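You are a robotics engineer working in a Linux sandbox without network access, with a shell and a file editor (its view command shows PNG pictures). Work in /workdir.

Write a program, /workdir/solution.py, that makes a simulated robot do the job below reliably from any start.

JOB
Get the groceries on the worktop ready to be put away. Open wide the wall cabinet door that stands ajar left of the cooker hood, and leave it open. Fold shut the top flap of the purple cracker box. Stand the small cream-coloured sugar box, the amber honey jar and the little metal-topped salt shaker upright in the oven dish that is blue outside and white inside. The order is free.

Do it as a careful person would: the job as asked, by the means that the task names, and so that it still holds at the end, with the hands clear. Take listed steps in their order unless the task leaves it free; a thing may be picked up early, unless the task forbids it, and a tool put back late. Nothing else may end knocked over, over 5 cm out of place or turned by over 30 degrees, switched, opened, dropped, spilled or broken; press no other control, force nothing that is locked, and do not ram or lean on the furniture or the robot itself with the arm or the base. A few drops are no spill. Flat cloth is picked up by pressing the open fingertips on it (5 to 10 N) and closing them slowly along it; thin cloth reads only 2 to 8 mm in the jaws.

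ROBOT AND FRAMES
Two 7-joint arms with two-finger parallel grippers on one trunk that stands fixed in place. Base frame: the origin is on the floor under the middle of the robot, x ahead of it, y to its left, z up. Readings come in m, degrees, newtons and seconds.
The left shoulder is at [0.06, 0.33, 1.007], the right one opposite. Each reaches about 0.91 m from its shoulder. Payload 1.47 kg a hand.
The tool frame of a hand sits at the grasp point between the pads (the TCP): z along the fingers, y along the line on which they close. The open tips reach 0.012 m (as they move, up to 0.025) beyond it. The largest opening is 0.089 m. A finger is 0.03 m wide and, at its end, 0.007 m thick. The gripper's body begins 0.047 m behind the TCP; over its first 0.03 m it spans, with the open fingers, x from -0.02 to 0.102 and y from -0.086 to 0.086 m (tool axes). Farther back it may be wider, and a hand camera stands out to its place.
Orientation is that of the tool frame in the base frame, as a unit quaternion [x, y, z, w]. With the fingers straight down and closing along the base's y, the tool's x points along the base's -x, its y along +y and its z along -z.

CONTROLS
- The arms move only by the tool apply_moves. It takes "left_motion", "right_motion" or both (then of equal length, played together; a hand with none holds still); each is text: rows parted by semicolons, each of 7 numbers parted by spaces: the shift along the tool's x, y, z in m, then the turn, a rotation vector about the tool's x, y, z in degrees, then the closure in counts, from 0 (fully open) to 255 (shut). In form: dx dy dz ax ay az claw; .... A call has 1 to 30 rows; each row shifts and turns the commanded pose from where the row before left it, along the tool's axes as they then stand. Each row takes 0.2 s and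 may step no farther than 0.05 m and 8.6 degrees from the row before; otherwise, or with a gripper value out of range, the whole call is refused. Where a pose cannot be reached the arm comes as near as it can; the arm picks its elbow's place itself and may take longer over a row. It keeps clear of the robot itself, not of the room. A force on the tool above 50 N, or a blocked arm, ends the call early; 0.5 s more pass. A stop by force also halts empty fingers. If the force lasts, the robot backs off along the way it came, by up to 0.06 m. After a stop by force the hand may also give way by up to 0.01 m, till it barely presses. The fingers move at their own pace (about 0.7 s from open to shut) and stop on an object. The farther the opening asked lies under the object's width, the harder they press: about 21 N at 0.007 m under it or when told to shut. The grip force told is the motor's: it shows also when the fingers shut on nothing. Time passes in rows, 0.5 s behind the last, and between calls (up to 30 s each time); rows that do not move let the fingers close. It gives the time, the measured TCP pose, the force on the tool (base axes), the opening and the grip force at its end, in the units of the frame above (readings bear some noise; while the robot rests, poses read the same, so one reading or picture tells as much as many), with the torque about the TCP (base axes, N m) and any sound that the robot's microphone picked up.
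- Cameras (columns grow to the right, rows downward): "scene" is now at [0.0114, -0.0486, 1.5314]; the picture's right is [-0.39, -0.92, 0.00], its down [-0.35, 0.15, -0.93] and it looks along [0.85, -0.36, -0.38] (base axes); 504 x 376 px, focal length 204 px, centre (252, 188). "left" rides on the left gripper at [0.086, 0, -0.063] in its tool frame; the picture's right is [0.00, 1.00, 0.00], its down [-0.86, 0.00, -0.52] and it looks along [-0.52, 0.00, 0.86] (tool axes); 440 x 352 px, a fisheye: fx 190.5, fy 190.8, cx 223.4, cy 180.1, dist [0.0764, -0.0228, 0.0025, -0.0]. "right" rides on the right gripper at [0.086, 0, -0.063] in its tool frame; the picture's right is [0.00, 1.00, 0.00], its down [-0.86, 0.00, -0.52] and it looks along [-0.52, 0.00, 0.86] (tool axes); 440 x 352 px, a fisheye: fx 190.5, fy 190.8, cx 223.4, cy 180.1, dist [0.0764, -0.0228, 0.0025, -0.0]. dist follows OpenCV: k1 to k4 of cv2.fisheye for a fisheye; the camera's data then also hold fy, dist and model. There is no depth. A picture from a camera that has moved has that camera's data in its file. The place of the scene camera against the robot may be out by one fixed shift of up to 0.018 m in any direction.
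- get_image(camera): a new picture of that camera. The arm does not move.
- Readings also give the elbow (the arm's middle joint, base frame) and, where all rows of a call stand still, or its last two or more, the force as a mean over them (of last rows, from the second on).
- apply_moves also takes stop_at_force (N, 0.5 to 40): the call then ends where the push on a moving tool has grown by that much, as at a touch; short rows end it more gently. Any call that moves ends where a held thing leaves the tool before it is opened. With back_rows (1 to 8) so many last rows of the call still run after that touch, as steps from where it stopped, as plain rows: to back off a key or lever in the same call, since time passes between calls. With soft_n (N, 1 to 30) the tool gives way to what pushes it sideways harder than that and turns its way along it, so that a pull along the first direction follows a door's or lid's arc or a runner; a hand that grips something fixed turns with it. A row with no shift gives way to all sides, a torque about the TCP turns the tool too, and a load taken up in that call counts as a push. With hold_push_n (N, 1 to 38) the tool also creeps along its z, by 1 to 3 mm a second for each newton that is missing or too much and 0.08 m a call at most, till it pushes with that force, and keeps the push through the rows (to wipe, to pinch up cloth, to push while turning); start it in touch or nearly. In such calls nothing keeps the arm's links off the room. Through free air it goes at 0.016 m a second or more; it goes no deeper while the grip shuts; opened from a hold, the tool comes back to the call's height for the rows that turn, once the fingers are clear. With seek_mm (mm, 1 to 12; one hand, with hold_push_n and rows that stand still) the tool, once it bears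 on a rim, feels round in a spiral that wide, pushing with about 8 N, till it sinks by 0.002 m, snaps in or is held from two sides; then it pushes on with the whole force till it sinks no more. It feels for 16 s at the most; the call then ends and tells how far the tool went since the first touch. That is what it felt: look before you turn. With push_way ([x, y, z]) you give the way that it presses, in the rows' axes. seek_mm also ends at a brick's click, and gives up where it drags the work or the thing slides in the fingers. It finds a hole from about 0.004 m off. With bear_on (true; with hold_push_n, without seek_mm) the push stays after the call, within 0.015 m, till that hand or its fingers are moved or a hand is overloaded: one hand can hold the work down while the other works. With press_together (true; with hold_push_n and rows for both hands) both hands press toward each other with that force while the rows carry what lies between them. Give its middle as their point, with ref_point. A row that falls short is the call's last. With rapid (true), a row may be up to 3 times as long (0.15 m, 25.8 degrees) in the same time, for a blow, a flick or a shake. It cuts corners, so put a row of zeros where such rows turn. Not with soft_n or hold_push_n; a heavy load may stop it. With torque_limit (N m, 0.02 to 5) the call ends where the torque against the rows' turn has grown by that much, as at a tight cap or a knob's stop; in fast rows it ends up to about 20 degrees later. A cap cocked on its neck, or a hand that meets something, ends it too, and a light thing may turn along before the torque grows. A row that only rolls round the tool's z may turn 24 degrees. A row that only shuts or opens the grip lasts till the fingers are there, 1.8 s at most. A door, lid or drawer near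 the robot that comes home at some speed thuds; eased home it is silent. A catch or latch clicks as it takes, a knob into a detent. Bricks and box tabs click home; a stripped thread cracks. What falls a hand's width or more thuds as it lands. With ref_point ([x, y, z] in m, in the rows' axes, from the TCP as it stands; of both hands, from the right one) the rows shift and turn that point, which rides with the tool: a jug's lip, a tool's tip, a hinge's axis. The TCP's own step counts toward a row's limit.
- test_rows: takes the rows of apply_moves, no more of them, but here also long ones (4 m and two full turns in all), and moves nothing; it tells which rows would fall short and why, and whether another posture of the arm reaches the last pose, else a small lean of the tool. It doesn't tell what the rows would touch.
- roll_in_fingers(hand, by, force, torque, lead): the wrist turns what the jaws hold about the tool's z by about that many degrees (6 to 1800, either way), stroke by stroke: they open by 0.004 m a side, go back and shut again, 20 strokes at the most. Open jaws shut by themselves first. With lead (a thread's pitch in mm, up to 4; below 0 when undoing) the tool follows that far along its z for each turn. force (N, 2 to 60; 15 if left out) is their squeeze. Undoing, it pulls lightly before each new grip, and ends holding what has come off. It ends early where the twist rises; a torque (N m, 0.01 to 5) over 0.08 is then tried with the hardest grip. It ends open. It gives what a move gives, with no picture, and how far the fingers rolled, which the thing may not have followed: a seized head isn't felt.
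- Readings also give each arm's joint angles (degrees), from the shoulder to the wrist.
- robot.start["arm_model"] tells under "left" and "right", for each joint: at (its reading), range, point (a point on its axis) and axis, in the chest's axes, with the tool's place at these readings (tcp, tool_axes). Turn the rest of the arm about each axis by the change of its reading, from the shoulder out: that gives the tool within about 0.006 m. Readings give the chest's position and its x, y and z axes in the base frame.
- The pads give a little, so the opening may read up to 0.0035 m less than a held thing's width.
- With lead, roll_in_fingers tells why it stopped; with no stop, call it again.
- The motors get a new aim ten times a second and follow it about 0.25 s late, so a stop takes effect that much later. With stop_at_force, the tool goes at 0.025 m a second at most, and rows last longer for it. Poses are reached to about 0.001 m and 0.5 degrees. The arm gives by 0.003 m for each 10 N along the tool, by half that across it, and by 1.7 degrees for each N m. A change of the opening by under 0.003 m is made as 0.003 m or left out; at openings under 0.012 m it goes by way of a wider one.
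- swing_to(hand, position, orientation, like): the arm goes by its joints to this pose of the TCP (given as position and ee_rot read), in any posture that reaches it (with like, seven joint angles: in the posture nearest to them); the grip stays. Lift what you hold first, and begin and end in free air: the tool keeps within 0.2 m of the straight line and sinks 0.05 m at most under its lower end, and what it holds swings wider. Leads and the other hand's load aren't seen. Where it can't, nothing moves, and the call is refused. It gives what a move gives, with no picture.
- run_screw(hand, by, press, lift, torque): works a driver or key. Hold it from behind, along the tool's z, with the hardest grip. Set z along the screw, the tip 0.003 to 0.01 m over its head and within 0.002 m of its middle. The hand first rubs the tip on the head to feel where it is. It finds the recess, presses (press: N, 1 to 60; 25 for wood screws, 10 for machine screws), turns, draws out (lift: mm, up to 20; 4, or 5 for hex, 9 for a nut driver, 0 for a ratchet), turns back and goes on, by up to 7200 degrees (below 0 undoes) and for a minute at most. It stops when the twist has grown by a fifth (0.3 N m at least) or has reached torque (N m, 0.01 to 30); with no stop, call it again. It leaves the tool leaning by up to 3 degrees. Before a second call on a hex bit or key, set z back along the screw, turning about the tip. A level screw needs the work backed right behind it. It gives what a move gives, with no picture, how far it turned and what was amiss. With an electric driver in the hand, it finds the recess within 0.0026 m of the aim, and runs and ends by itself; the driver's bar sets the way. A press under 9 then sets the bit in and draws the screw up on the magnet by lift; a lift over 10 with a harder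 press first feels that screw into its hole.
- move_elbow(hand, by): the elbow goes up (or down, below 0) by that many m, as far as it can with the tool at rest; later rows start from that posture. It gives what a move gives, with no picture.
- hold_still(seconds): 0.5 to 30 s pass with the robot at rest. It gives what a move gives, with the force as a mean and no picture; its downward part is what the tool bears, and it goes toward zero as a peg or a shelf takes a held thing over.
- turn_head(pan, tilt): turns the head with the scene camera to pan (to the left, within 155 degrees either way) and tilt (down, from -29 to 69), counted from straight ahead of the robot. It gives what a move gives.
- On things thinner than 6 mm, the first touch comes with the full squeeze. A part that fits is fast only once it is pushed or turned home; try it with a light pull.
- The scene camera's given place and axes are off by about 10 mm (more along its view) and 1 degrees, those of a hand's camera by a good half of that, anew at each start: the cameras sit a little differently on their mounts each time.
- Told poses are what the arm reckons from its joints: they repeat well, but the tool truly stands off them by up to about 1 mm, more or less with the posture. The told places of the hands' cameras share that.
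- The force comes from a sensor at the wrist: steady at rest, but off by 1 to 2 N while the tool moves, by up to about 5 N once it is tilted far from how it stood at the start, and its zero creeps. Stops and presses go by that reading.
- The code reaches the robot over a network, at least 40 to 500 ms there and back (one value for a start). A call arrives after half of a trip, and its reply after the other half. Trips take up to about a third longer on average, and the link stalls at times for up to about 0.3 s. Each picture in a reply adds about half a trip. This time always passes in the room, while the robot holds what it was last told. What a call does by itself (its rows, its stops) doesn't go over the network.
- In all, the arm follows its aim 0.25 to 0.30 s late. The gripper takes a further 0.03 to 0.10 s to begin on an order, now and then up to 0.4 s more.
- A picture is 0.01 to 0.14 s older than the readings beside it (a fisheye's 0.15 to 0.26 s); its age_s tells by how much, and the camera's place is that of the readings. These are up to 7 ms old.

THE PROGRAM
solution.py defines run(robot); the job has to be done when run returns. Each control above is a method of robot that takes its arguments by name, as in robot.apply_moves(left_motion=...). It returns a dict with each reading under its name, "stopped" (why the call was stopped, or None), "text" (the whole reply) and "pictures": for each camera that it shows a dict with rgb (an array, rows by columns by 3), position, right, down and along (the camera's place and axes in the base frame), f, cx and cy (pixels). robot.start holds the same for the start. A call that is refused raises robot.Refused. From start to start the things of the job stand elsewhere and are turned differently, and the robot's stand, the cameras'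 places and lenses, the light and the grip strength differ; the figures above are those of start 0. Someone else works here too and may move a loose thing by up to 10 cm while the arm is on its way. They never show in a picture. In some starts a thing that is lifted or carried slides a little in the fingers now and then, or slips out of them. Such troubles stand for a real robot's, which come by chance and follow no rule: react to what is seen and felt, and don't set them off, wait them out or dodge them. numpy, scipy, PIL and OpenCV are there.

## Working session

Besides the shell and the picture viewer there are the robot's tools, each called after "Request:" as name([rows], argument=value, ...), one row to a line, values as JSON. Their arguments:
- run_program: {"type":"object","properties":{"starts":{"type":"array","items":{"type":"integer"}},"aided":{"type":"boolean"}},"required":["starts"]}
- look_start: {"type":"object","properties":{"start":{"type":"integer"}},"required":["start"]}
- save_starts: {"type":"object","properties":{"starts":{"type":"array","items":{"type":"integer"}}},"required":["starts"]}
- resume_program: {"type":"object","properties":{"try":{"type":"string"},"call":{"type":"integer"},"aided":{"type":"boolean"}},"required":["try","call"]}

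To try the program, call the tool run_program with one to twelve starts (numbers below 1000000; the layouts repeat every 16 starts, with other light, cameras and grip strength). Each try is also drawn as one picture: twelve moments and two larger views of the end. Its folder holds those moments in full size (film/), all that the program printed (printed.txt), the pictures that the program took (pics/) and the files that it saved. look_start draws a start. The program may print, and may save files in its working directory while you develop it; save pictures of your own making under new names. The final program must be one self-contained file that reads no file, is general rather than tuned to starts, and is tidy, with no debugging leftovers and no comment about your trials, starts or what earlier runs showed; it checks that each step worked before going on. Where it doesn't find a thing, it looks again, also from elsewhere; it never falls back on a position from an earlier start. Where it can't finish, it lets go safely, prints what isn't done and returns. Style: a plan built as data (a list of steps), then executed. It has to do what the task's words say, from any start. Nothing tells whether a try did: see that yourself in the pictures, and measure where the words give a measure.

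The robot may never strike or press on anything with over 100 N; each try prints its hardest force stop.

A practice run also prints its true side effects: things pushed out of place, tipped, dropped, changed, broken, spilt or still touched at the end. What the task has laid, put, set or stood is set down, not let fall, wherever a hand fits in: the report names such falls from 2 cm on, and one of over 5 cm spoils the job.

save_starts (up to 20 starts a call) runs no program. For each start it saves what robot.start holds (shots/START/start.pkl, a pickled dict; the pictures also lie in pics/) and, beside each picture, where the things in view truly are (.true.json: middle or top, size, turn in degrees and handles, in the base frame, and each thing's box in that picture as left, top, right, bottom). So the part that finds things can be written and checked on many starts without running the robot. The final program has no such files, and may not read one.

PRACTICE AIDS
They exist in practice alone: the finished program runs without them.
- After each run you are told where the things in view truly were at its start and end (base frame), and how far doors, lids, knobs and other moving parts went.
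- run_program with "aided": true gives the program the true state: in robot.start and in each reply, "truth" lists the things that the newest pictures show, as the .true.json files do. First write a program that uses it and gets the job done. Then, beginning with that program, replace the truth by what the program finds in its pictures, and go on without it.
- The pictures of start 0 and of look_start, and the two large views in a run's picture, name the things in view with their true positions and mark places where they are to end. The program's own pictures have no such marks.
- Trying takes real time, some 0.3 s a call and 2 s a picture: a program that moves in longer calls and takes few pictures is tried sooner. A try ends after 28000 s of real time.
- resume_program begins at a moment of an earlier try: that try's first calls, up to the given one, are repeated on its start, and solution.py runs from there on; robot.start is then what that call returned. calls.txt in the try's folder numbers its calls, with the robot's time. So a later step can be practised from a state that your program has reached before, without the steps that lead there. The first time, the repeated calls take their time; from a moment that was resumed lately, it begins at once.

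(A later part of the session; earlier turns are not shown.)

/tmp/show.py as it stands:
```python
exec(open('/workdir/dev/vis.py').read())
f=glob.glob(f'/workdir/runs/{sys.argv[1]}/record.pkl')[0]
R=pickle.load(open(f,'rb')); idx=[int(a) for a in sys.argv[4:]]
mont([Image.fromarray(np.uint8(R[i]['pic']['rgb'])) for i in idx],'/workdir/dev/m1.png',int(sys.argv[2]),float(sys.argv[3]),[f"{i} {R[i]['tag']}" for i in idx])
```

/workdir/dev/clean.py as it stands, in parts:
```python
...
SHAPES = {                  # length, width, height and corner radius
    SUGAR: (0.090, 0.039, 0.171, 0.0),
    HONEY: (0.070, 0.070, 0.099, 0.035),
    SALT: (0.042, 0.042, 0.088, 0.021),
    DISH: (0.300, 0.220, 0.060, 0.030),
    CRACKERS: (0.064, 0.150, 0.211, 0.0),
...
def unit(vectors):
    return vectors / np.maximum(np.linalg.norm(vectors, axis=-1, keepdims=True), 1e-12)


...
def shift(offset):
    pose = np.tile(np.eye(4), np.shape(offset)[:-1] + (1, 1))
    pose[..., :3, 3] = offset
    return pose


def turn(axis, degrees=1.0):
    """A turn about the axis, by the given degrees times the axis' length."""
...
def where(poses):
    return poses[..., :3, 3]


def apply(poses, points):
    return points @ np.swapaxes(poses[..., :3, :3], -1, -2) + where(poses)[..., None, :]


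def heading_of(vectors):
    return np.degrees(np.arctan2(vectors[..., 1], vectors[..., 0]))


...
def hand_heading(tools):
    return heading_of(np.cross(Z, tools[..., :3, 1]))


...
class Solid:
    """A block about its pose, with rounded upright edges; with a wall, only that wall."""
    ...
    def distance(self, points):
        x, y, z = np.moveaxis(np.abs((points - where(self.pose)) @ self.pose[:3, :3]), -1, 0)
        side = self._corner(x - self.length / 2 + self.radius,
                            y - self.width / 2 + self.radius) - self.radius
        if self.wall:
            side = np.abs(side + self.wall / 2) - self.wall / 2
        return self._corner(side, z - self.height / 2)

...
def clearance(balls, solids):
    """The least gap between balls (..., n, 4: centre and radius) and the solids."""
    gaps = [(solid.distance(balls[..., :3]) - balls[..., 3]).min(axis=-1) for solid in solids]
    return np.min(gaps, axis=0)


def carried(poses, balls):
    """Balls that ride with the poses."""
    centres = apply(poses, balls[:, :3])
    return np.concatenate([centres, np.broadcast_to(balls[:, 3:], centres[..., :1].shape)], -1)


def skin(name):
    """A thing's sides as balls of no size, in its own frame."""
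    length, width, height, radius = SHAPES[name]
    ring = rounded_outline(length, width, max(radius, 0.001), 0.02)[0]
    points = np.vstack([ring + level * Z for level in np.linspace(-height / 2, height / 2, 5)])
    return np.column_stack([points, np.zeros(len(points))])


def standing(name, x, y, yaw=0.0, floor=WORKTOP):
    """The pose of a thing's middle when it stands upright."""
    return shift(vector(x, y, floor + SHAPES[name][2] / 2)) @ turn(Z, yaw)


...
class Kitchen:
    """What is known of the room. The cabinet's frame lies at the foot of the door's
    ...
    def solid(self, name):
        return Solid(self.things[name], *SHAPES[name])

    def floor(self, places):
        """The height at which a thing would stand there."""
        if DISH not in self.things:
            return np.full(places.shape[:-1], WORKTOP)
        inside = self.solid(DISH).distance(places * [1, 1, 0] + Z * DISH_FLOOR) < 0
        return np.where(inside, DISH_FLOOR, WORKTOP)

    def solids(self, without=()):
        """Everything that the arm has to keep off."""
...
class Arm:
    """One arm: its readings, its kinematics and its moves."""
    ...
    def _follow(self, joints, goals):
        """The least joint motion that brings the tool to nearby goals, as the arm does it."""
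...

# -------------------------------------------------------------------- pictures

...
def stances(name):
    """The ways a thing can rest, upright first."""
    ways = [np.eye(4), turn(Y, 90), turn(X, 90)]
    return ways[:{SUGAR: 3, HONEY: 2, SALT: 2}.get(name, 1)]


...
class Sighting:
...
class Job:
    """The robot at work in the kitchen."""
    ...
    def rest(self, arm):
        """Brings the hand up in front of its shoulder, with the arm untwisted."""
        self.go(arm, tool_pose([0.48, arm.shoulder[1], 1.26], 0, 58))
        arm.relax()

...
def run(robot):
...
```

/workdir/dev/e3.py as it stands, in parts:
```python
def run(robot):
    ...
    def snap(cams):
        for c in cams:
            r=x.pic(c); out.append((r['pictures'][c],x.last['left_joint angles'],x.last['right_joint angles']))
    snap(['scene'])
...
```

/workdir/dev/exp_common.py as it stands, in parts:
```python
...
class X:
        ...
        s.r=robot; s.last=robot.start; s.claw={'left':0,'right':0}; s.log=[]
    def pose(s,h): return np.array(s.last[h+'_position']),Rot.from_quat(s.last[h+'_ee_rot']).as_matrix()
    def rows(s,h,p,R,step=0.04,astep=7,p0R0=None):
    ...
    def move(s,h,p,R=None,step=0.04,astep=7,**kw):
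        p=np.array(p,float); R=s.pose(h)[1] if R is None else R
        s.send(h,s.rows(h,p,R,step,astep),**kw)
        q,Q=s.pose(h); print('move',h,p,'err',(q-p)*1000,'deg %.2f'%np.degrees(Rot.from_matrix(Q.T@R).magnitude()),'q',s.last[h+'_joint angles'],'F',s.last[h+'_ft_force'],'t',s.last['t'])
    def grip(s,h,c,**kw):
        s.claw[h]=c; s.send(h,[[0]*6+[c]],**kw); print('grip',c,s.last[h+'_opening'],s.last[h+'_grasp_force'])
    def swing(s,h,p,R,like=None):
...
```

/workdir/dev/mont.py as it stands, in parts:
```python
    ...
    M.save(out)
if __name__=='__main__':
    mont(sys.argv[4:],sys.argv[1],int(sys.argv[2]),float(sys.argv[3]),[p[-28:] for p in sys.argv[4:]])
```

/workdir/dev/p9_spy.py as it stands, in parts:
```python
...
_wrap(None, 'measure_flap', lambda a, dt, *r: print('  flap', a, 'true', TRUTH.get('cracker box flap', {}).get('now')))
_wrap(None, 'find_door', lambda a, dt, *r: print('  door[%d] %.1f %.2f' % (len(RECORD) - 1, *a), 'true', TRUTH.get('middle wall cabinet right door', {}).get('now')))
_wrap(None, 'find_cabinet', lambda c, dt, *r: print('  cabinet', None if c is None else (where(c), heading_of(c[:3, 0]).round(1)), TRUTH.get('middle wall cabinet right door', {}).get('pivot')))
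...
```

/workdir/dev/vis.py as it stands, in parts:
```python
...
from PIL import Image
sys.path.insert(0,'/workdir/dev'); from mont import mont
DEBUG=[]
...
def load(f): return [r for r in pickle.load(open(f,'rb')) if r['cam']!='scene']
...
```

```bash
cd /workdir/dev; export OMP_NUM_THREADS=1 OPENBLAS_NUM_THREADS=1
cat > fake.py <<'E'
"""Kinematic stand-in for the robot, with true places, for trying the planner."""
import pickle, json, sys, numpy as np, os, time
sys.path.insert(0,'/workdir/dev')
import clean as S
DOOR='middle wall cabinet right door'
def layout(s):
    d={}
    for c in('scene','left','right'):
        for t in json.load(open(f'/workdir/shots/{s}/pics/000_{c}.true.json'))['things']: d[t['name']]=t
    k=S.Kitchen({n:S.standing(n,*d[n]['centre'][:2],(d[n]['yaw']+(90 if n==S.CRACKERS else 0)+90)%180-90) for n in S.SHAPES},S.shift(d[DOOR]['pivot']),29.,60.)
    return k
class Fake:
    class Refused(Exception): pass
    def __init__(s,k):
        s.start=pickle.load(open('/workdir/shots/0/start.pkl','rb')); s.k=k
        s.arm={h:S.Arm(s,h) for h in('left','right')}; s.q={h:a.rest[None].copy() for h,a in s.arm.items()}
        s.cmd={h:a.tool.copy() for h,a in s.arm.items()}; s.open={'left':0.089,'right':0.089}; s.held=None; s.t=0; s.log=[]
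        S.Job.look=lambda job,arm:None
        S.calibrate=lambda v:np.eye(4); S.find_cabinet=lambda v:k.cabinet
        S.locate=lambda kk,n,*a:S.Sighting(k.things[n],1,2,2)
        S.assess=lambda kk,n,v:S.Sighting(kk.things[n],1,2*(np.abs(kk.things[n]-k.things[n]).max()<.01),2)
        S.measure_flap=lambda *a:k.flap_angle; S.find_door=lambda *a:(k.door_angle,1)
    def reply(s,stopped=None):
        r={'stopped':stopped,'text':'','pictures':{},'t':s.t}
        for h,a in s.arm.items():
            p=(a.links(s.q[h])[:,6]@a.tool)[0]
            r.update({h+'_position':p[:3,3],h+'_ee_rot':S.Rotation.from_matrix(p[:3,:3]).as_quat(),h+'_joint angles':np.degrees(s.q[h][0]),h+'_opening':s.open[h],h+'_grasp_force':0,h+'_ft_force':[0,0,0],h+'_moment':[0,0,0]})
        return r
    def move_elbow(s,hand,by):
        a=s.arm[hand]; q=s.q[hand]
        ez=lambda q:S.apply(a.links(q)[:,2],a.points[3:4])[:,0,2]
        for _ in range(60):
            links=a.links(q)[0]; tool=links[6]@a.tool
            ax=np.einsum('jab,jb->ja',links[:,:3,:3],a.axes); pt=np.einsum('jab,jb->ja',links[:,:3,:3],a.points)+links[:,:3,3]
            n=np.linalg.svd(np.concatenate([np.cross(ax,tool[:3,3]-pt),ax],1).T)[2][-1]*0.04
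            c,ok=a._follow(np.vstack([q+n,q-n]),np.stack([s.cmd[hand]]*2)); z=np.where(ok,ez(c),-1)
            if z.max()<ez(q)[0]+2e-4: break
            q=c[z.argmax()][None]
        s.q[hand]=q; s.t+=1.5; return s.reply()
    def hold_still(s,seconds): s.t+=seconds; return s.reply()
    def apply_moves(s,stop_at_force=None,**kw):
        (key,txt),=kw.items(); h=key.split('_')[0]; a=s.arm[h]; k=s.k; s.t+=.7
        rows=[list(map(float,r.split())) for r in txt.split(';')]; assert len(rows)<=30
        for r in rows:
            assert np.linalg.norm(r[:3])<=0.05 and np.linalg.norm(r[3:6])<=8.6
            s.t+=0.2; new=s.cmd[h]@S.shift(r[:3])@S.turn(np.array(r[3:6]))
            q,ok=a._follow(s.q[h],new[None])
            if not ok[0]:
                S.REACH+=0.008; q,ok=a._follow(q,new[None]); q,ok=a._follow(q,new[None]); S.REACH-=0.008
            if not ok[0]: print('   FAKE: falls short',np.degrees(s.q[h][0]).round(),new[:3,3].round(2),new[:3,2].round(2)); return s.reply()
            s.q[h]=q; s.cmd[h]=new; w=0.089*(1-r[6]/255); down=(new[:3,:3]@r[:3])[2]<0
            if h=='left' and stop_at_force and new[2,3]<1.14: k.flap_angle=0; return s.reply('force')
            if h=='right' and new[2,3]>1.47 and new[0,3]<k.cabinet[0,3]-0.2 and new[1,3]<k.cabinet[1,3]+0.05: k.door_angle=100
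            if h=='right':
                if s.held is None and w<0.01:
                    for n in S.GROCERIES:
                        if k.solid(n).distance(new[:3,3])<0: s.held=(n,np.linalg.inv(new)@k.things[n]); s.log.append('%s t%.0f h%.0f'%(n[:3],np.degrees(np.arccos(-new[2,2])),S.hand_heading(new)))
                if s.held:
                    n,g=s.held; k.things[n]=p=new@g
                    if w>S.SHAPES[n][1]: s.held=None
                    else:
                        w=S.SHAPES[n][1]-.002; s.open[h]=w
                        if stop_at_force and 2*p[2,3]-k.solid(n).top<k.floor(p[:3,3]) and down: return s.reply('force')
            s.open[h]=w
        return s.reply()
def scatter(k,name,rng,lying,span):
    for _ in range(200):
        st=S.stances(name)[1] if lying else np.eye(4); xy=k.things[name][:2,3]+span*np.sqrt(rng.uniform())*S.unit(rng.normal(size=2))
        p=S.shift([*xy,k.floor(np.array([*xy,0])) *(name in S.GROCERIES)+S.WORKTOP*(name not in S.GROCERIES)+S.Solid(st,*S.SHAPES[name]).top])@S.turn(S.Z,rng.uniform(-180,180) if name in S.GROCERIES else S.heading_of(k.things[name][:3,0]))@st
        others=[o for o in k.solids([name])[1:] if o.top>S.DISH_FLOOR+.01]
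        loc=S.apply(np.linalg.inv(k.cabinet),S.carried(p,S.skin(name))[:,:3])
        if S.clearance(S.carried(p,S.skin(name)),others)>.01 and loc[:,0].min()>S.FRONT_EDGE and loc[:,1].min()>0: k.things[name]=p; return
if __name__=='__main__':
    import io,contextlib
    mode=sys.argv[1]
    for st in map(int,sys.argv[2:]):
        k=layout(st%16); rng=np.random.default_rng(st); info=''
        if mode=='lying':
            n=[S.SALT,S.HONEY][st//16%2]; scatter(k,n,rng,True,.12); info='%s top->%.0f at %s'%(n,S.heading_of(k.things[n][:3,2]),k.things[n][:2,3].round(2))
        if mode=='moved':
            n=list(S.SHAPES)[st//16%5]; scatter(k,n,rng,False,.1); info='%s at %s'%(n,k.things[n][:2,3].round(2))
        f=Fake(k); out=io.StringIO(); t0=time.time()
        with contextlib.redirect_stdout(out): S.run(f)
        lines=[l for l in out.getvalue().split('\n') if l and not l.startswith('Done')]
        print(st,info,'%.0fs/%.0fs'%(f.t,time.time()-t0),', '.join(f.log),'|',' '.join(dict.fromkeys(l.split(': ',1)[-1] if l[0]=='S' else l for l in lines)),flush=True)
E
cat > fakeall.sh <<'E'
cd /workdir/dev; export OMP_NUM_THREADS=1 OPENBLAS_NUM_THREADS=1
python3 fake.py $1 $(seq $2 2 $3) > /tmp/f1.txt 2>&1 & python3 fake.py $1 $(seq $(($2+1)) 2 $3) > /tmp/f2.txt 2>&1; wait; sort -n /tmp/f1.txt /tmp/f2.txt | cut -c1-330
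E
sh fakeall.sh plain 0 15
```

```text
0  617s/25s hon t35 h5, sal t35 h-32, sug t20 h44 | the finger missed the flap. NOT DONE: fold the cracker box's flap shut
1  615s/23s hon t35 h-9, sal t35 h-44, sug t30 h23 | the finger missed the flap. NOT DONE: fold the cracker box's flap shut
2  612s/28s hon t35 h17, sal t35 h16, sug t30 h17 | the finger missed the flap. NOT DONE: fold the cracker box's flap shut
3  607s/26s hon t35 h1, sal t35 h-16, sug t30 h35 | the finger missed the flap. NOT DONE: fold the cracker box's flap shut
4  609s/26s hon t20 h-51, sal t20 h-17, sug t40 h-33 | the finger missed the flap. NOT DONE: fold the cracker box's flap shut
5  611s/20s hon t35 h5, sal t20 h-21, sug t40 h-97 | the finger missed the flap. NOT DONE: fold the cracker box's flap shut
6  606s/24s hon t45 h-10, sal t20 h-22, sug t40 h63 | the finger missed the flap. NOT DONE: fold the cracker box's flap shut
7  614s/24s sal t55 h-29, hon t35 h17, sug t30 h-22 | the finger missed the flap. NOT DONE: fold the cracker box's flap shut
8  618s/33s hon t35 h10, sal t35 h1, sug t30 h1 | the finger missed the flap. NOT DONE: fold the cracker box's flap shut
9  613s/25s sal t35 h37, hon t35 h-0, sug t40 h-91 | the finger missed the flap. NOT DONE: fold the cracker box's flap shut
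10  612s/23s hon t20 h68, sal t20 h-34, sug t40 h5 | the finger missed the flap. NOT DONE: fold the cracker box's flap shut
11  615s/29s hon t55 h-9, sal t35 h-71, sug t40 h-56 | the finger missed the flap. NOT DONE: fold the cracker box's flap shut
12  625s/25s hon t35 h-3, sal t20 h-24, sug t40 h-48 | the finger missed the flap. NOT DONE: fold the cracker box's flap shut
13  609s/29s sal t35 h-3, hon t20 h59, sug t40 h13 | the finger missed the flap. NOT DONE: fold the cracker box's flap shut
14  616s/23s hon t35 h-27, sal t20 h-46, sug t30 h-22 | the finger missed the flap. NOT DONE: fold the cracker box's flap shut
15  603s/24s hon t35 h30, sal t35 h-10, sug t40 h-7 | the finger missed the flap. NOT DONE: fold the cracker box's flap shut
```

```bash
cd /workdir/dev; sed -i 's/new\[2,3\]<1.14:/new[2,3]<1.152:/' fake.py; sh fakeall.sh plain 0 3
```

```text
0  270s/13s hon t35 h5, sal t35 h-32, sug t20 h44 | 
1  265s/12s hon t35 h-9, sal t35 h-44, sug t30 h23 | 
2  269s/12s hon t35 h17, sal t35 h16, sug t40 h17 | 
3  262s/12s hon t35 h1, sal t35 h-16, sug t30 h35 | 
```

Request:
run_program(starts=[6,10,14], aided=true)

```text
start 6: the program ran to its end; ended at 1107 s after 520 calls; force stops 0; side effects: none; picture: runs/010_start6/film.png
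truly, at the start (base frame, m): middle wall cabinet right door middle [0.528, -0.539, 1.846], turned to 29.0 degrees (shut 0.0, open 100.0); cracker box flap middle [0.512, 0.24, 1.158], turned to 59.9 degrees (shut 0.0, open 190.0); sugar box middle [0.52, -0.344, 1.0], turned 63.0 degrees; oven dish middle [0.511, -0.021, 0.945], turned -3.0 degrees; honey jar middle [0.486, -0.241, 0.963], turned 95.0 degrees; salt shaker middle [0.7, -0.265, 0.959], turned -112.0 degrees; sugar box flap middle [0.523, -0.346, 1.085], turned to -0.0 degrees (shut 0.0, open 190.0); cracker sleeve middle [0.5, 0.274, 1.019], turned -90.0 degrees; lid middle [0.486, -0.241, 1.007], turned 95.0 degrees; cracker box middle [0.5, 0.24, 1.02], turned -90.0 degrees; cracker sleeve middle [0.5, 0.206, 1.019], turned -70.0 degrees
truly, at the end (base frame, m): middle wall cabinet right door middle [0.428, -0.732, 1.846], turned to 100.0 degrees (shut 0.0, open 100.0); cracker box flap middle [0.495, 0.24, 1.125], turned to -0.0 degrees (shut 0.0, open 190.0); sugar box middle [0.469, -0.065, 1.006], turned 2.0 degrees; oven dish middle [0.511, -0.021, 0.945], turned -3.0 degrees; honey jar middle [0.581, -0.004, 0.969], turned 137.0 degrees; salt shaker middle [0.465, 0.012, 0.965], turned -61.0 degrees; sugar box flap middle [0.469, -0.069, 1.093], turned to 6.0 degrees (shut 0.0, open 190.0); lid middle [0.581, -0.004, 1.013], turned 137.0 degrees; cracker box middle [0.5, 0.24, 1.02], turned -90.0 degrees
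truly, parts that move: middle wall cabinet right door turns from 0 (shut) to 100 (open) degrees: 29 at the start, 29 to 100 on the way, 100 at the end; cracker box flap turns from 0 (shut) to 190 (open) degrees: 59.9 at the start, -0 to 59.9 on the way, -0 at the end; sugar box flap turns from 0 (shut) to 190 (open) degrees: -0 at the start, -0 to 6 on the way, 6 at the end; front left burner knob turns from 0 (shut) to 160 (open) degrees: 0 at the start, 0 to 0 on the way, 0 at the end; back left burner knob turns from 0 (shut) to 160 (open) degrees: 0 at the start, 0 to 0 on the way, 0 at the end; toaster browning dial turns from 0 (shut) to 250 (open) degrees: 100 at the start, 100 to 100 on the way, 100 at the end; toaster lever slides from 0 (shut) to 76 (open) mm: -0 at the start, -0 to -0 on the way, -0 at the end; wide top drawer slides from 0 (shut) to 480 (open) mm: 0 at the start, 0 to 0 on the way, 0 at the end

start 10: the program ran to its end; ended at 870 s after 478 calls; force stops 0; side effects: none; picture: runs/010_start10/film.png
truly, at the start (base frame, m): middle wall cabinet right door middle [0.528, -0.589, 1.846], turned to 29.0 degrees (shut 0.0, open 100.0); cracker box flap middle [0.512, 0.19, 1.158], turned to 59.9 degrees (shut 0.0, open 190.0); sugar box middle [0.403, -0.421, 1.0], turned 5.0 degrees; oven dish middle [0.56, -0.05, 0.945], turned 0.0 degrees; honey jar middle [0.507, -0.231, 0.963], turned -67.0 degrees; salt shaker middle [0.757, -0.209, 0.959], turned 161.0 degrees; sugar box flap middle [0.403, -0.425, 1.085], turned to -0.0 degrees (shut 0.0, open 190.0); cracker sleeve middle [0.5, 0.224, 1.019], turned -90.0 degrees; lid middle [0.507, -0.231, 1.007], turned -67.0 degrees; cracker box middle [0.5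, 0.19, 1.02], turned -90.0 degrees; cracker sleeve middle [0.5, 0.156, 1.019], turned -70.0 degrees
truly, at the end (base frame, m): middle wall cabinet right door middle [0.428, -0.782, 1.846], turned to 100.0 degrees (shut 0.0, open 100.0); cracker box flap middle [0.495, 0.19, 1.125], turned to -0.0 degrees (shut 0.0, open 190.0); sugar box middle [0.51, -0.093, 1.006], turned -3.0 degrees; oven dish middle [0.56, -0.05, 0.945], turned 0.0 degrees; honey jar middle [0.626, -0.048, 0.969], turned -115.0 degrees; salt shaker middle [0.515, -0.016, 0.965], turned -134.0 degrees; sugar box flap middle [0.51, -0.097, 1.091], turned to 0.0 degrees (shut 0.0, open 190.0); lid middle [0.626, -0.048, 1.013], turned -115.0 degrees; cracker box middle [0.5, 0.19, 1.02], turned -90.0 degrees
truly, parts that move: middle wall cabinet right door turns from 0 (shut) to 100 (open) degrees: 29 at the start, 29 to 100 on the way, 100 at the end; cracker box flap turns from 0 (shut) to 190 (open) degrees: 59.9 at the start, -0 to 59.9 on the way, -0 at the end; sugar box flap turns from 0 (shut) to 190 (open) degrees: -0 at the start, -0 to 0.1 on the way, 0 at the end; front left burner knob turns from 0 (shut) to 160 (open) degrees: 0 at the start, 0 to 0 on the way, 0 at the end; toaster browning dial turns from 0 (shut) to 250 (open) degrees: 100 at the start, 100 to 100 on the way, 100 at the end; toaster lever slides from 0 (shut) to 76 (open) mm: -0 at the start, -0 to -0 on the way, -0 at the end; wide top drawer slides from 0 (shut) to 480 (open) mm: 0 at the start, 0 to 0 on the way, 0 at the end; middle wall cabinet left door turns from 0 (shut) to 94 (open) degrees: 0 at the start, 0 to 0 on the way, 0 at the end

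start 14: the program ran to its end; ended at 897 s after 481 calls; force stops 0; side effects: none; picture: runs/010_start14/film.png
truly, at the start (base frame, m): middle wall cabinet right door middle [0.478, -0.689, 1.846], turned to 29.0 degrees (shut 0.0, open 100.0); cracker box flap middle [0.462, 0.09, 1.158], turned to 59.9 degrees (shut 0.0, open 190.0); sugar box middle [0.343, -0.539, 1.0], turned 158.0 degrees; oven dish middle [0.665, -0.145, 0.945], turned 169.0 degrees; honey jar middle [0.375, -0.37, 0.963], turned -57.0 degrees; salt shaker middle [0.794, -0.329, 0.959], turned -46.0 degrees; lid middle [0.375, -0.37, 1.007], turned -57.0 degrees; sugar box flap middle [0.344, -0.535, 1.085], turned to -0.0 degrees (shut 0.0, open 190.0); cracker sleeve middle [0.45, 0.124, 1.019], turned -90.0 degrees; cracker box middle [0.45, 0.09, 1.02], turned -90.0 degrees; cracker sleeve middle [0.45, 0.056, 1.019], turned -70.0 degrees
truly, at the end (base frame, m): middle wall cabinet right door middle [0.378, -0.882, 1.846], turned to 100.0 degrees (shut 0.0, open 100.0); cracker box flap middle [0.445, 0.09, 1.125], turned to -0.0 degrees (shut 0.0, open 190.0); sugar box middle [0.605, -0.173, 1.006], turned 166.0 degrees; oven dish middle [0.665, -0.145, 0.945], turned 169.0 degrees; honey jar middle [0.733, -0.152, 0.969], turned -28.0 degrees; salt shaker middle [0.64, -0.105, 0.965], turned 34.0 degrees; sugar box flap middle [0.606, -0.169, 1.093], turned to 4.7 degrees (shut 0.0, open 190.0); cracker box middle [0.45, 0.09, 1.02], turned -90.0 degrees
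truly, parts that move: middle wall cabinet right door turns from 0 (shut) to 100 (open) degrees: 29 at the start, 29 to 100 on the way, 100 at the end; cracker box flap turns from 0 (shut) to 190 (open) degrees: 59.9 at the start, -0 to 59.9 on the way, -0 at the end; sugar box flap turns from 0 (shut) to 190 (open) degrees: -0 at the start, -0 to 4.7 on the way, 4.7 at the end; toaster browning dial turns from 0 (shut) to 250 (open) degrees: 100 at the start, 100 to 100 on the way, 100 at the end; toaster lever slides from 0 (shut) to 76 (open) mm: -0 at the start, -0 to -0 on the way, -0 at the end; wide top drawer slides from 0 (shut) to 480 (open) mm: 0 at the start, 0 to 0 on the way, 0 at the end; front left burner knob turns from 0 (shut) to 160 (open) degrees: 0 at the start, 0 to 0 on the way, 0 at the end; middle wall cabinet left door turns from 0 (shut) to 94 (open) degrees: 0 at the start, 0 to 0 on the way, 0 at the end
```

```bash
cd /workdir/runs; head -75 010_start6/log.txt | cut -c1-170; grep -h -e Setback -e DONE -e END 010_*/log.txt | sort | uniq -c
```

```text
  mount [ 4.808  2.19  -0.489] [-0.032  0.197  0.302]
  mount [0. 0. 0.] [0. 0. 0.]
  cabinet (array([ 0.606, -0.699,  1.467]), np.float64(-0.1)) [0.613, -0.706, 1.467]
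  locate[5] oven dish   [ 0.511 -0.021] q0.92 s3.7 err [0 0 0] -0°
  locate[5] cracker box [0.498 0.248] q0.63 s2.0 err [-2  8  0] 0°
  flap 40 true 59.9
  locate[5] sugar box   [ 0.517 -0.346] q0.84 s3.8 err [-3 -2  0] 2°
  locate[5] honey jar   [ 0.485 -0.242] q0.73 s3.5 err [-1 -1  2]
  locate[5] salt shaker [ 0.696 -0.265] q0.77 s4.0 err [-4  0  0]
  door[7] 29.5 0.50 true 29.0
  locate[9] cracker box [0.495 0.244] q0.60 s1.4 err [-5  4  0] -0°
    99s apply_moves stopped in row 12 (left hand): the force on the tool changed by as much as was asked; the  ['heard: thud']
  locate[12] cracker box [0.495 0.248] q0.59 s3.0 err [-5  8  0] -1°
  flap 10 true -0.0
  locate[14] cracker box [0.496 0.243] q0.60 s1.4 err [-4  3  0] 0°
    137s apply_moves stopped in row 11 (left hand): the force on the tool changed by as much as was asked; the  []
  locate[17] cracker box [0.497 0.248] q0.65 s3.0 err [-3  8  0] -2°
  flap 10 true -0.0
  locate[19] cracker box [0.496 0.246] q0.60 s1.3 err [-4  6  0] 0°
    174s apply_moves stopped in row 11 (left hand): the force on the tool changed by as much as was asked; the  []
  locate[22] cracker box [0.496 0.248] q0.65 s3.0 err [-4  8  0] -2°
  flap 10 true -0.0
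PLAN 195s honey jar cost 0.04 tilt 45 heading -15 -> 32
  locate[23] honey jar   [ 0.483 -0.242] q0.73 s1.0 err [-3 -1  2]
  locate[24] honey jar   [ 0.482 -0.242] q0.69 s1.0 err [-4 -1  2]
    grip 0.0000 -> 0.0685 28 N
    grip 0.0605 -> 0.0685 28 N
    216s apply_moves stopped in row 3 (right hand): the held thing left the tool; the commanded pose is now the []
Setback in trying to stand the honey jar in the oven dish: the right arm was stopped: stopped in row 3 (right hand): the held thing left the tool; the commanded pose is n
  locate[32] oven dish   [ 0.511 -0.02 ] q0.93 s4.3 err [0 1 0] -0°
  locate[32] cracker box [0.496 0.248] q0.64 s3.0 err [-4  8  0] -2°
  flap 10 true -0.0
  locate[32] sugar box   [ 0.517 -0.345] q0.78 s4.6 err [-3 -1  0] 0°
  locate[32] honey jar   [ 0.483 -0.244] q0.74 s3.7 err [-2  0  2]
  locate[32] salt shaker [ 0.697 -0.265] q0.80 s5.0 err [-3  0  0]
PLAN 281s honey jar cost 0.04 tilt 45 heading -15 -> 32
  locate[33] honey jar   [ 0.483 -0.245] q0.73 s1.0 err [-2 -1  2]
  locate[34] honey jar   [ 0.481 -0.246] q0.69 s1.0 err [-4 -2  2]
    grip 0.0000 -> 0.0675 28 N
    grip 0.0595 -> 0.0675 28 N
      truth honey jar [0.485, -0.246, 0.963] -> [0.484, -0.247, 0.98] tilt 1
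      truth honey jar [0.484, -0.247, 0.98] -> [0.579, -0.007, 1.04] tilt 2
  assess[35] oven dish   q0.89 s0.2 err [0 1 0] -0°
      truth honey jar [0.579, -0.007, 1.04] -> [0.578, -0.006, 0.995] tilt 2
      truth honey jar [0.578, -0.006, 0.995] -> [0.58, -0.005, 0.97] tilt 2
    315s apply_moves stopped in row 17 (right hand): the force on the tool changed by as much as was asked; the []
  locate[41] oven dish   [ 0.511 -0.021] q0.92 s3.4 err [0 0 0] 1°
  locate[41] sugar box   [ 0.517 -0.345] q0.78 s4.7 err [-3 -1  0] -0°
  locate[41] honey jar   [ 0.578 -0.008] q0.85 s4.8 err [-3 -4  2]
  locate[41] salt shaker [ 0.696 -0.266] q0.79 s5.0 err [-4 -1  0]
PLAN 366s salt shaker cost 0.05 tilt 20 heading -15 -> 40
  locate[42] salt shaker [ 0.699 -0.266] q0.73 s1.0 err [-1 -1  0]
  locate[43] salt shaker [ 0.699 -0.268] q0.39 s1.0 err [-1 -3  0]
    grip 0.0000 -> 0.0387 28 N
    grip 0.0307 -> 0.0387 28 N
      truth salt shaker [0.699, -0.267, 0.959] -> [0.701, -0.268, 0.979] tilt 0
      truth salt shaker [0.701, -0.268, 0.979] -> [0.465, 0.013, 1.036] tilt 0
  assess[44] oven dish   q0.93 s0.6 err [0 0 0] 1°
      truth salt shaker [0.465, 0.013, 1.036] -> [0.465, 0.012, 0.991] tilt 0
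      truth salt shaker [0.465, 0.012, 0.991] -> [0.465, 0.012, 0.965] tilt 0
    402s apply_moves stopped in row 14 (right hand): the force on the tool changed by as much as was asked; the []
  locate[50] oven dish   [ 0.511 -0.022] q0.91 s3.1 err [ 0 -1  0] -0°
  locate[50] sugar box   [ 0.517 -0.346] q0.78 s4.6 err [-3 -2  0] 0°
  locate[50] honey jar   [ 0.579 -0.007] q0.85 s4.8 err [-2 -3  2]
  locate[50] salt shaker [0.468 0.014] q0.44 s4.1 err [3 2 0]
PLAN 450s sugar box cost 0.06 tilt 40 heading 63 -> 2
  locate[51] sugar box   [ 0.521 -0.347] q0.97 s1.0 err [ 1 -3  1] 0°
  locate[52] sugar box   [ 0.521 -0.347] q0.97 s1.0 err [ 1 -3  1] -0°
    grip 0.0000 -> 0.0380 28 N
    grip 0.0300 -> 0.0380 28 N
      truth sugar box [0.521, -0.345, 1.001] -> [0.521, -0.345, 1.021] tilt 0
      truth sugar box [0.521, -0.345, 1.021] -> [0.478, -0.065, 1.073] tilt 4
  assess[53] oven dish   q0.92 s0.2 err [ 0 -1  0] -0°
      truth sugar box [0.478, -0.065, 1.073] -> [0.475, -0.066, 1.03] tilt 4
      truth sugar box [0.475, -0.066, 1.03] -> [0.476, -0.065, 1.009] tilt 4
      1 END sim 1106s cpu 193s
      1 END sim 870s cpu 186s
      1 END sim 897s cpu 182s
      3 NOT DONE: fold the cracker box's flap shut
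      3 NOT DONE: stand the salt shaker in the oven dish
      1 Setback in trying to stand the honey jar in the oven dish: the right arm was stopped: stopped in row 3 (right hand): the held thing left the tool; the commanded pose is now the measured one.
      6 Setback in trying to stand the salt shaker in the oven dish: there is no way to bring the salt shaker into the dish.
```

```bash
cd /workdir/runs; sed -n 76,100p 010_start6/log.txt | cut -c1-150; for s in 10 14; do echo == $s; grep -e mount -e cabinet -e door 010_start$s/log.txt; grep locate 010_start$s/log.txt | sed -n 1,6p;  grep -e 'salt shaker ' 010_start$s/log.txt | grep -v truth | sed -n 2,12p | cut -c1-100; done; cd ../dev; python3 - <<'E'
import pickle
R=pickle.load(open('/workdir/runs/010_start6/record.pkl','rb'))
print([(i,r['tag'],r['cam'][0],round(r['t'])) for i,r in enumerate(R[:13])])
E
python3 /tmp/show.py 010_start6 4 1 0 1 2 3 4 5 8 9 10 11 12 55
```

```text
    484s apply_moves stopped in row 14 (right hand): the force on the tool changed by as much as was asked; the []
      truth sugar box [0.476, -0.065, 1.009] -> [0.469, -0.065, 1.006] tilt 0
  locate[59] oven dish   [ 0.511 -0.021] q0.89 s2.2 err [0 0 0] -0°
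  locate[59] sugar box   [ 0.466 -0.075] q0.41 s2.7 err [ -3 -10   0] 8°
  locate[59] honey jar   [ 0.579 -0.007] q0.85 s4.4 err [-2 -3  2]
  locate[59] salt shaker [0.385 0.029] LYING q0.49 s2.7 err [-80  17 -23] WRONG STANCE
  door[61] 29.5 0.50 true 29.0
    592s apply_moves stopped in row 19 (right hand): the force on the tool changed by as much as was asked; the []
  door[63] 102.5 0.33 true 100.0
  locate[71] oven dish   [ 0.511 -0.021] q0.90 s2.0 err [0 0 0] 1°
  locate[71] cracker box [0.496 0.246] q0.66 s3.0 err [-4  6  0] -3°
  flap 10 true -0.0
  locate[71] sugar box   [ 0.467 -0.066] q0.45 s3.2 err [-2 -1  0] 3°
  locate[71] honey jar   [ 0.578 -0.008] q0.85 s4.3 err [-3 -4  2]
  locate[71] salt shaker [0.383 0.011] LYING q0.47 s3.0 err [-82  -1 -23] WRONG STANCE
  locate[73] cracker box [0.496 0.246] q0.59 s1.3 err [-4  6  0] -0°
    692s apply_moves stopped in row 11 (left hand): the force on the tool changed by as much as was asked; the  []
  locate[76] cracker box [0.495 0.247] q0.65 s3.0 err [-5  7  0] -2°
  flap 10 true -0.0
  locate[78] cracker box [0.496 0.245] q0.59 s1.4 err [-4  5  0] -0°
    729s apply_moves stopped in row 11 (left hand): the force on the tool changed by as much as was asked; the  []
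  locate[81] cracker box [0.495 0.247] q0.65 s3.0 err [-5  7  0] -3°
  flap 10 true -0.0
  locate[83] cracker box [0.496 0.245] q0.60 s1.4 err [-4  5  0] 0°
    766s apply_moves stopped in row 11 (left hand): the force on the tool changed by as much as was asked; the  []
== 10
  mount [-1.978  0.14   0.405] [-0.032  0.702 -0.325]
  mount [ 0.146 -1.801 -4.6  ] [-0.682 -0.331 -0.123]
  cabinet (array([ 0.607, -0.746,  1.467]), np.float64(0.0)) [0.613, -0.756, 1.467]
  door[7] 29.5 0.52 true 29.0
  door[51] 29.5 0.51 true 29.0
  door[53] 104.0 0.33 true 100.0
Done: open the cabinet door wide
  locate[5] oven dish   [ 0.559 -0.049] q0.91 s3.9 err [-1  1  0] 0°
  locate[5] cracker box [0.499 0.195] q0.67 s2.0 err [-1  5  0] -1°
  locate[5] sugar box   [ 0.4   -0.419] q0.92 s3.0 err [-3  2  0] 6°
  locate[5] honey jar   [ 0.504 -0.23 ] q0.70 s4.0 err [-3  1  2]
  locate[5] salt shaker [ 0.753 -0.207] q0.84 s4.0 err [-4  2  0]
  locate[9] cracker box [0.497 0.194] q0.57 s1.4 err [-3  4  0] 0°
  locate[31] salt shaker [ 0.753 -0.207] q0.84 s5.0 err [-4  2  0]
PLAN 243s salt shaker cost 0.05 tilt 20 heading -30 -> 35
  locate[32] salt shaker [ 0.756 -0.208] q0.83 s1.0 err [-1  1  0]
  locate[33] salt shaker [ 0.754 -0.207] q0.57 s1.0 err [-3  2  0]
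  locate[40] salt shaker [ 0.517 -0.013] q0.43 s4.8 err [2 3 0]
  locate[49] salt shaker [ 0.434 -0.075] LYING q0.36 s3.8 err [-81 -59 -23] WRONG STANCE
  locate[61] salt shaker [ 0.434 -0.076] LYING q0.37 s3.9 err [-81 -60 -23] WRONG STANCE
Setback in trying to stand the salt shaker in the oven dish: there is no way to bring the salt shake
  locate[84] salt shaker [ 0.434 -0.069] LYING q0.41 s3.9 err [-81 -53 -23] WRONG STANCE
  locate[92] salt shaker [ 0.434 -0.077] LYING q0.40 s3.9 err [-81 -61 -23] WRONG STANCE
Setback in trying to stand the salt shaker in the oven dish: there is no way to bring the salt shake
== 14
  mount [-2.365 -7.939  7.722] [-0.023  0.104 -0.559]
  mount [-0.002  0.601  2.419] [-0.31   0.572 -0.169]
  cabinet (array([ 0.561, -0.845,  1.467]), np.float64(0.1)) [0.563, -0.856, 1.467]
  door[7] 29.5 0.43 true 29.0
  door[51] 29.5 0.44 true 29.0
  door[53] 100.5 0.28 true 100.0
Done: open the cabinet door wide
  locate[5] oven dish   [ 0.666 -0.141] q0.93 s4.0 err [1 4 0] -0°
  locate[5] cracker box [0.446 0.082] q0.66 s2.0 err [-4 -8  0] -2°
  locate[5] sugar box   [ 0.345 -0.536] q0.88 s1.8 err [2 3 0] 5°
  locate[5] honey jar   [ 0.374 -0.367] q0.74 s2.4 err [-1  3  2]
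  locate[5] salt shaker [ 0.791 -0.325] q0.92 s4.0 err [-3  4  0]
  locate[9] cracker box [0.448 0.087] q0.62 s1.4 err [-2 -3  0] 0°
  locate[31] salt shaker [ 0.791 -0.325] q0.91 s5.0 err [-3  4  0]
PLAN 244s salt shaker cost 0.10 tilt 35 heading -60 -> 21
  locate[32] salt shaker [ 0.794 -0.325] q0.81 s1.0 err [0 4 0]
  locate[33] salt shaker [ 0.796 -0.329] q0.70 s1.0 err [2 0 0]
  locate[40] salt shaker [ 0.643 -0.099] q0.28 s4.9 err [3 6 0]
  locate[49] salt shaker [ 0.299 -0.496] LYING q0.51 s2.7 err [-341 -391  -29] WRONG STANCE
  locate[61] salt shaker [ 0.297 -0.691] LYING q0.53 s2.1 err [-343 -586  -29] WRONG STANCE
Setback in trying to stand the salt shaker in the oven dish: there is no way to bring the salt shake
  locate[84] salt shaker [ 0.3   -0.479] LYING q0.49 s2.7 err [-340 -374  -29] WRONG STANCE
  locate[92] salt shaker [ 0.3   -0.484] LYING q0.53 s2.7 err [-340 -379  -29] WRONG STANCE
Setback in trying to stand the salt shaker in the oven dish: there is no way to bring the salt shake
[(0, 'survey', 'r', 15), (1, 'survey', 'r', 19), (2, 'survey', 'r', 23), (3, 'survey', 'r', 31), (4, 'survey', 'l', 39), (5, 'survey', 'l', 43), (6, 'look_at_door', 'r', 64), (7, 'look_at_door', 'r', 68), (8, 'fold_flap', 'l', 83), (9, 'fold_flap', 'l', 87), (10, 'fold_flap survey', 'l', 106), (11, 'fold_flap survey', 'l', 111), (12, 'fold_flap survey', 'l', 115)]
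```

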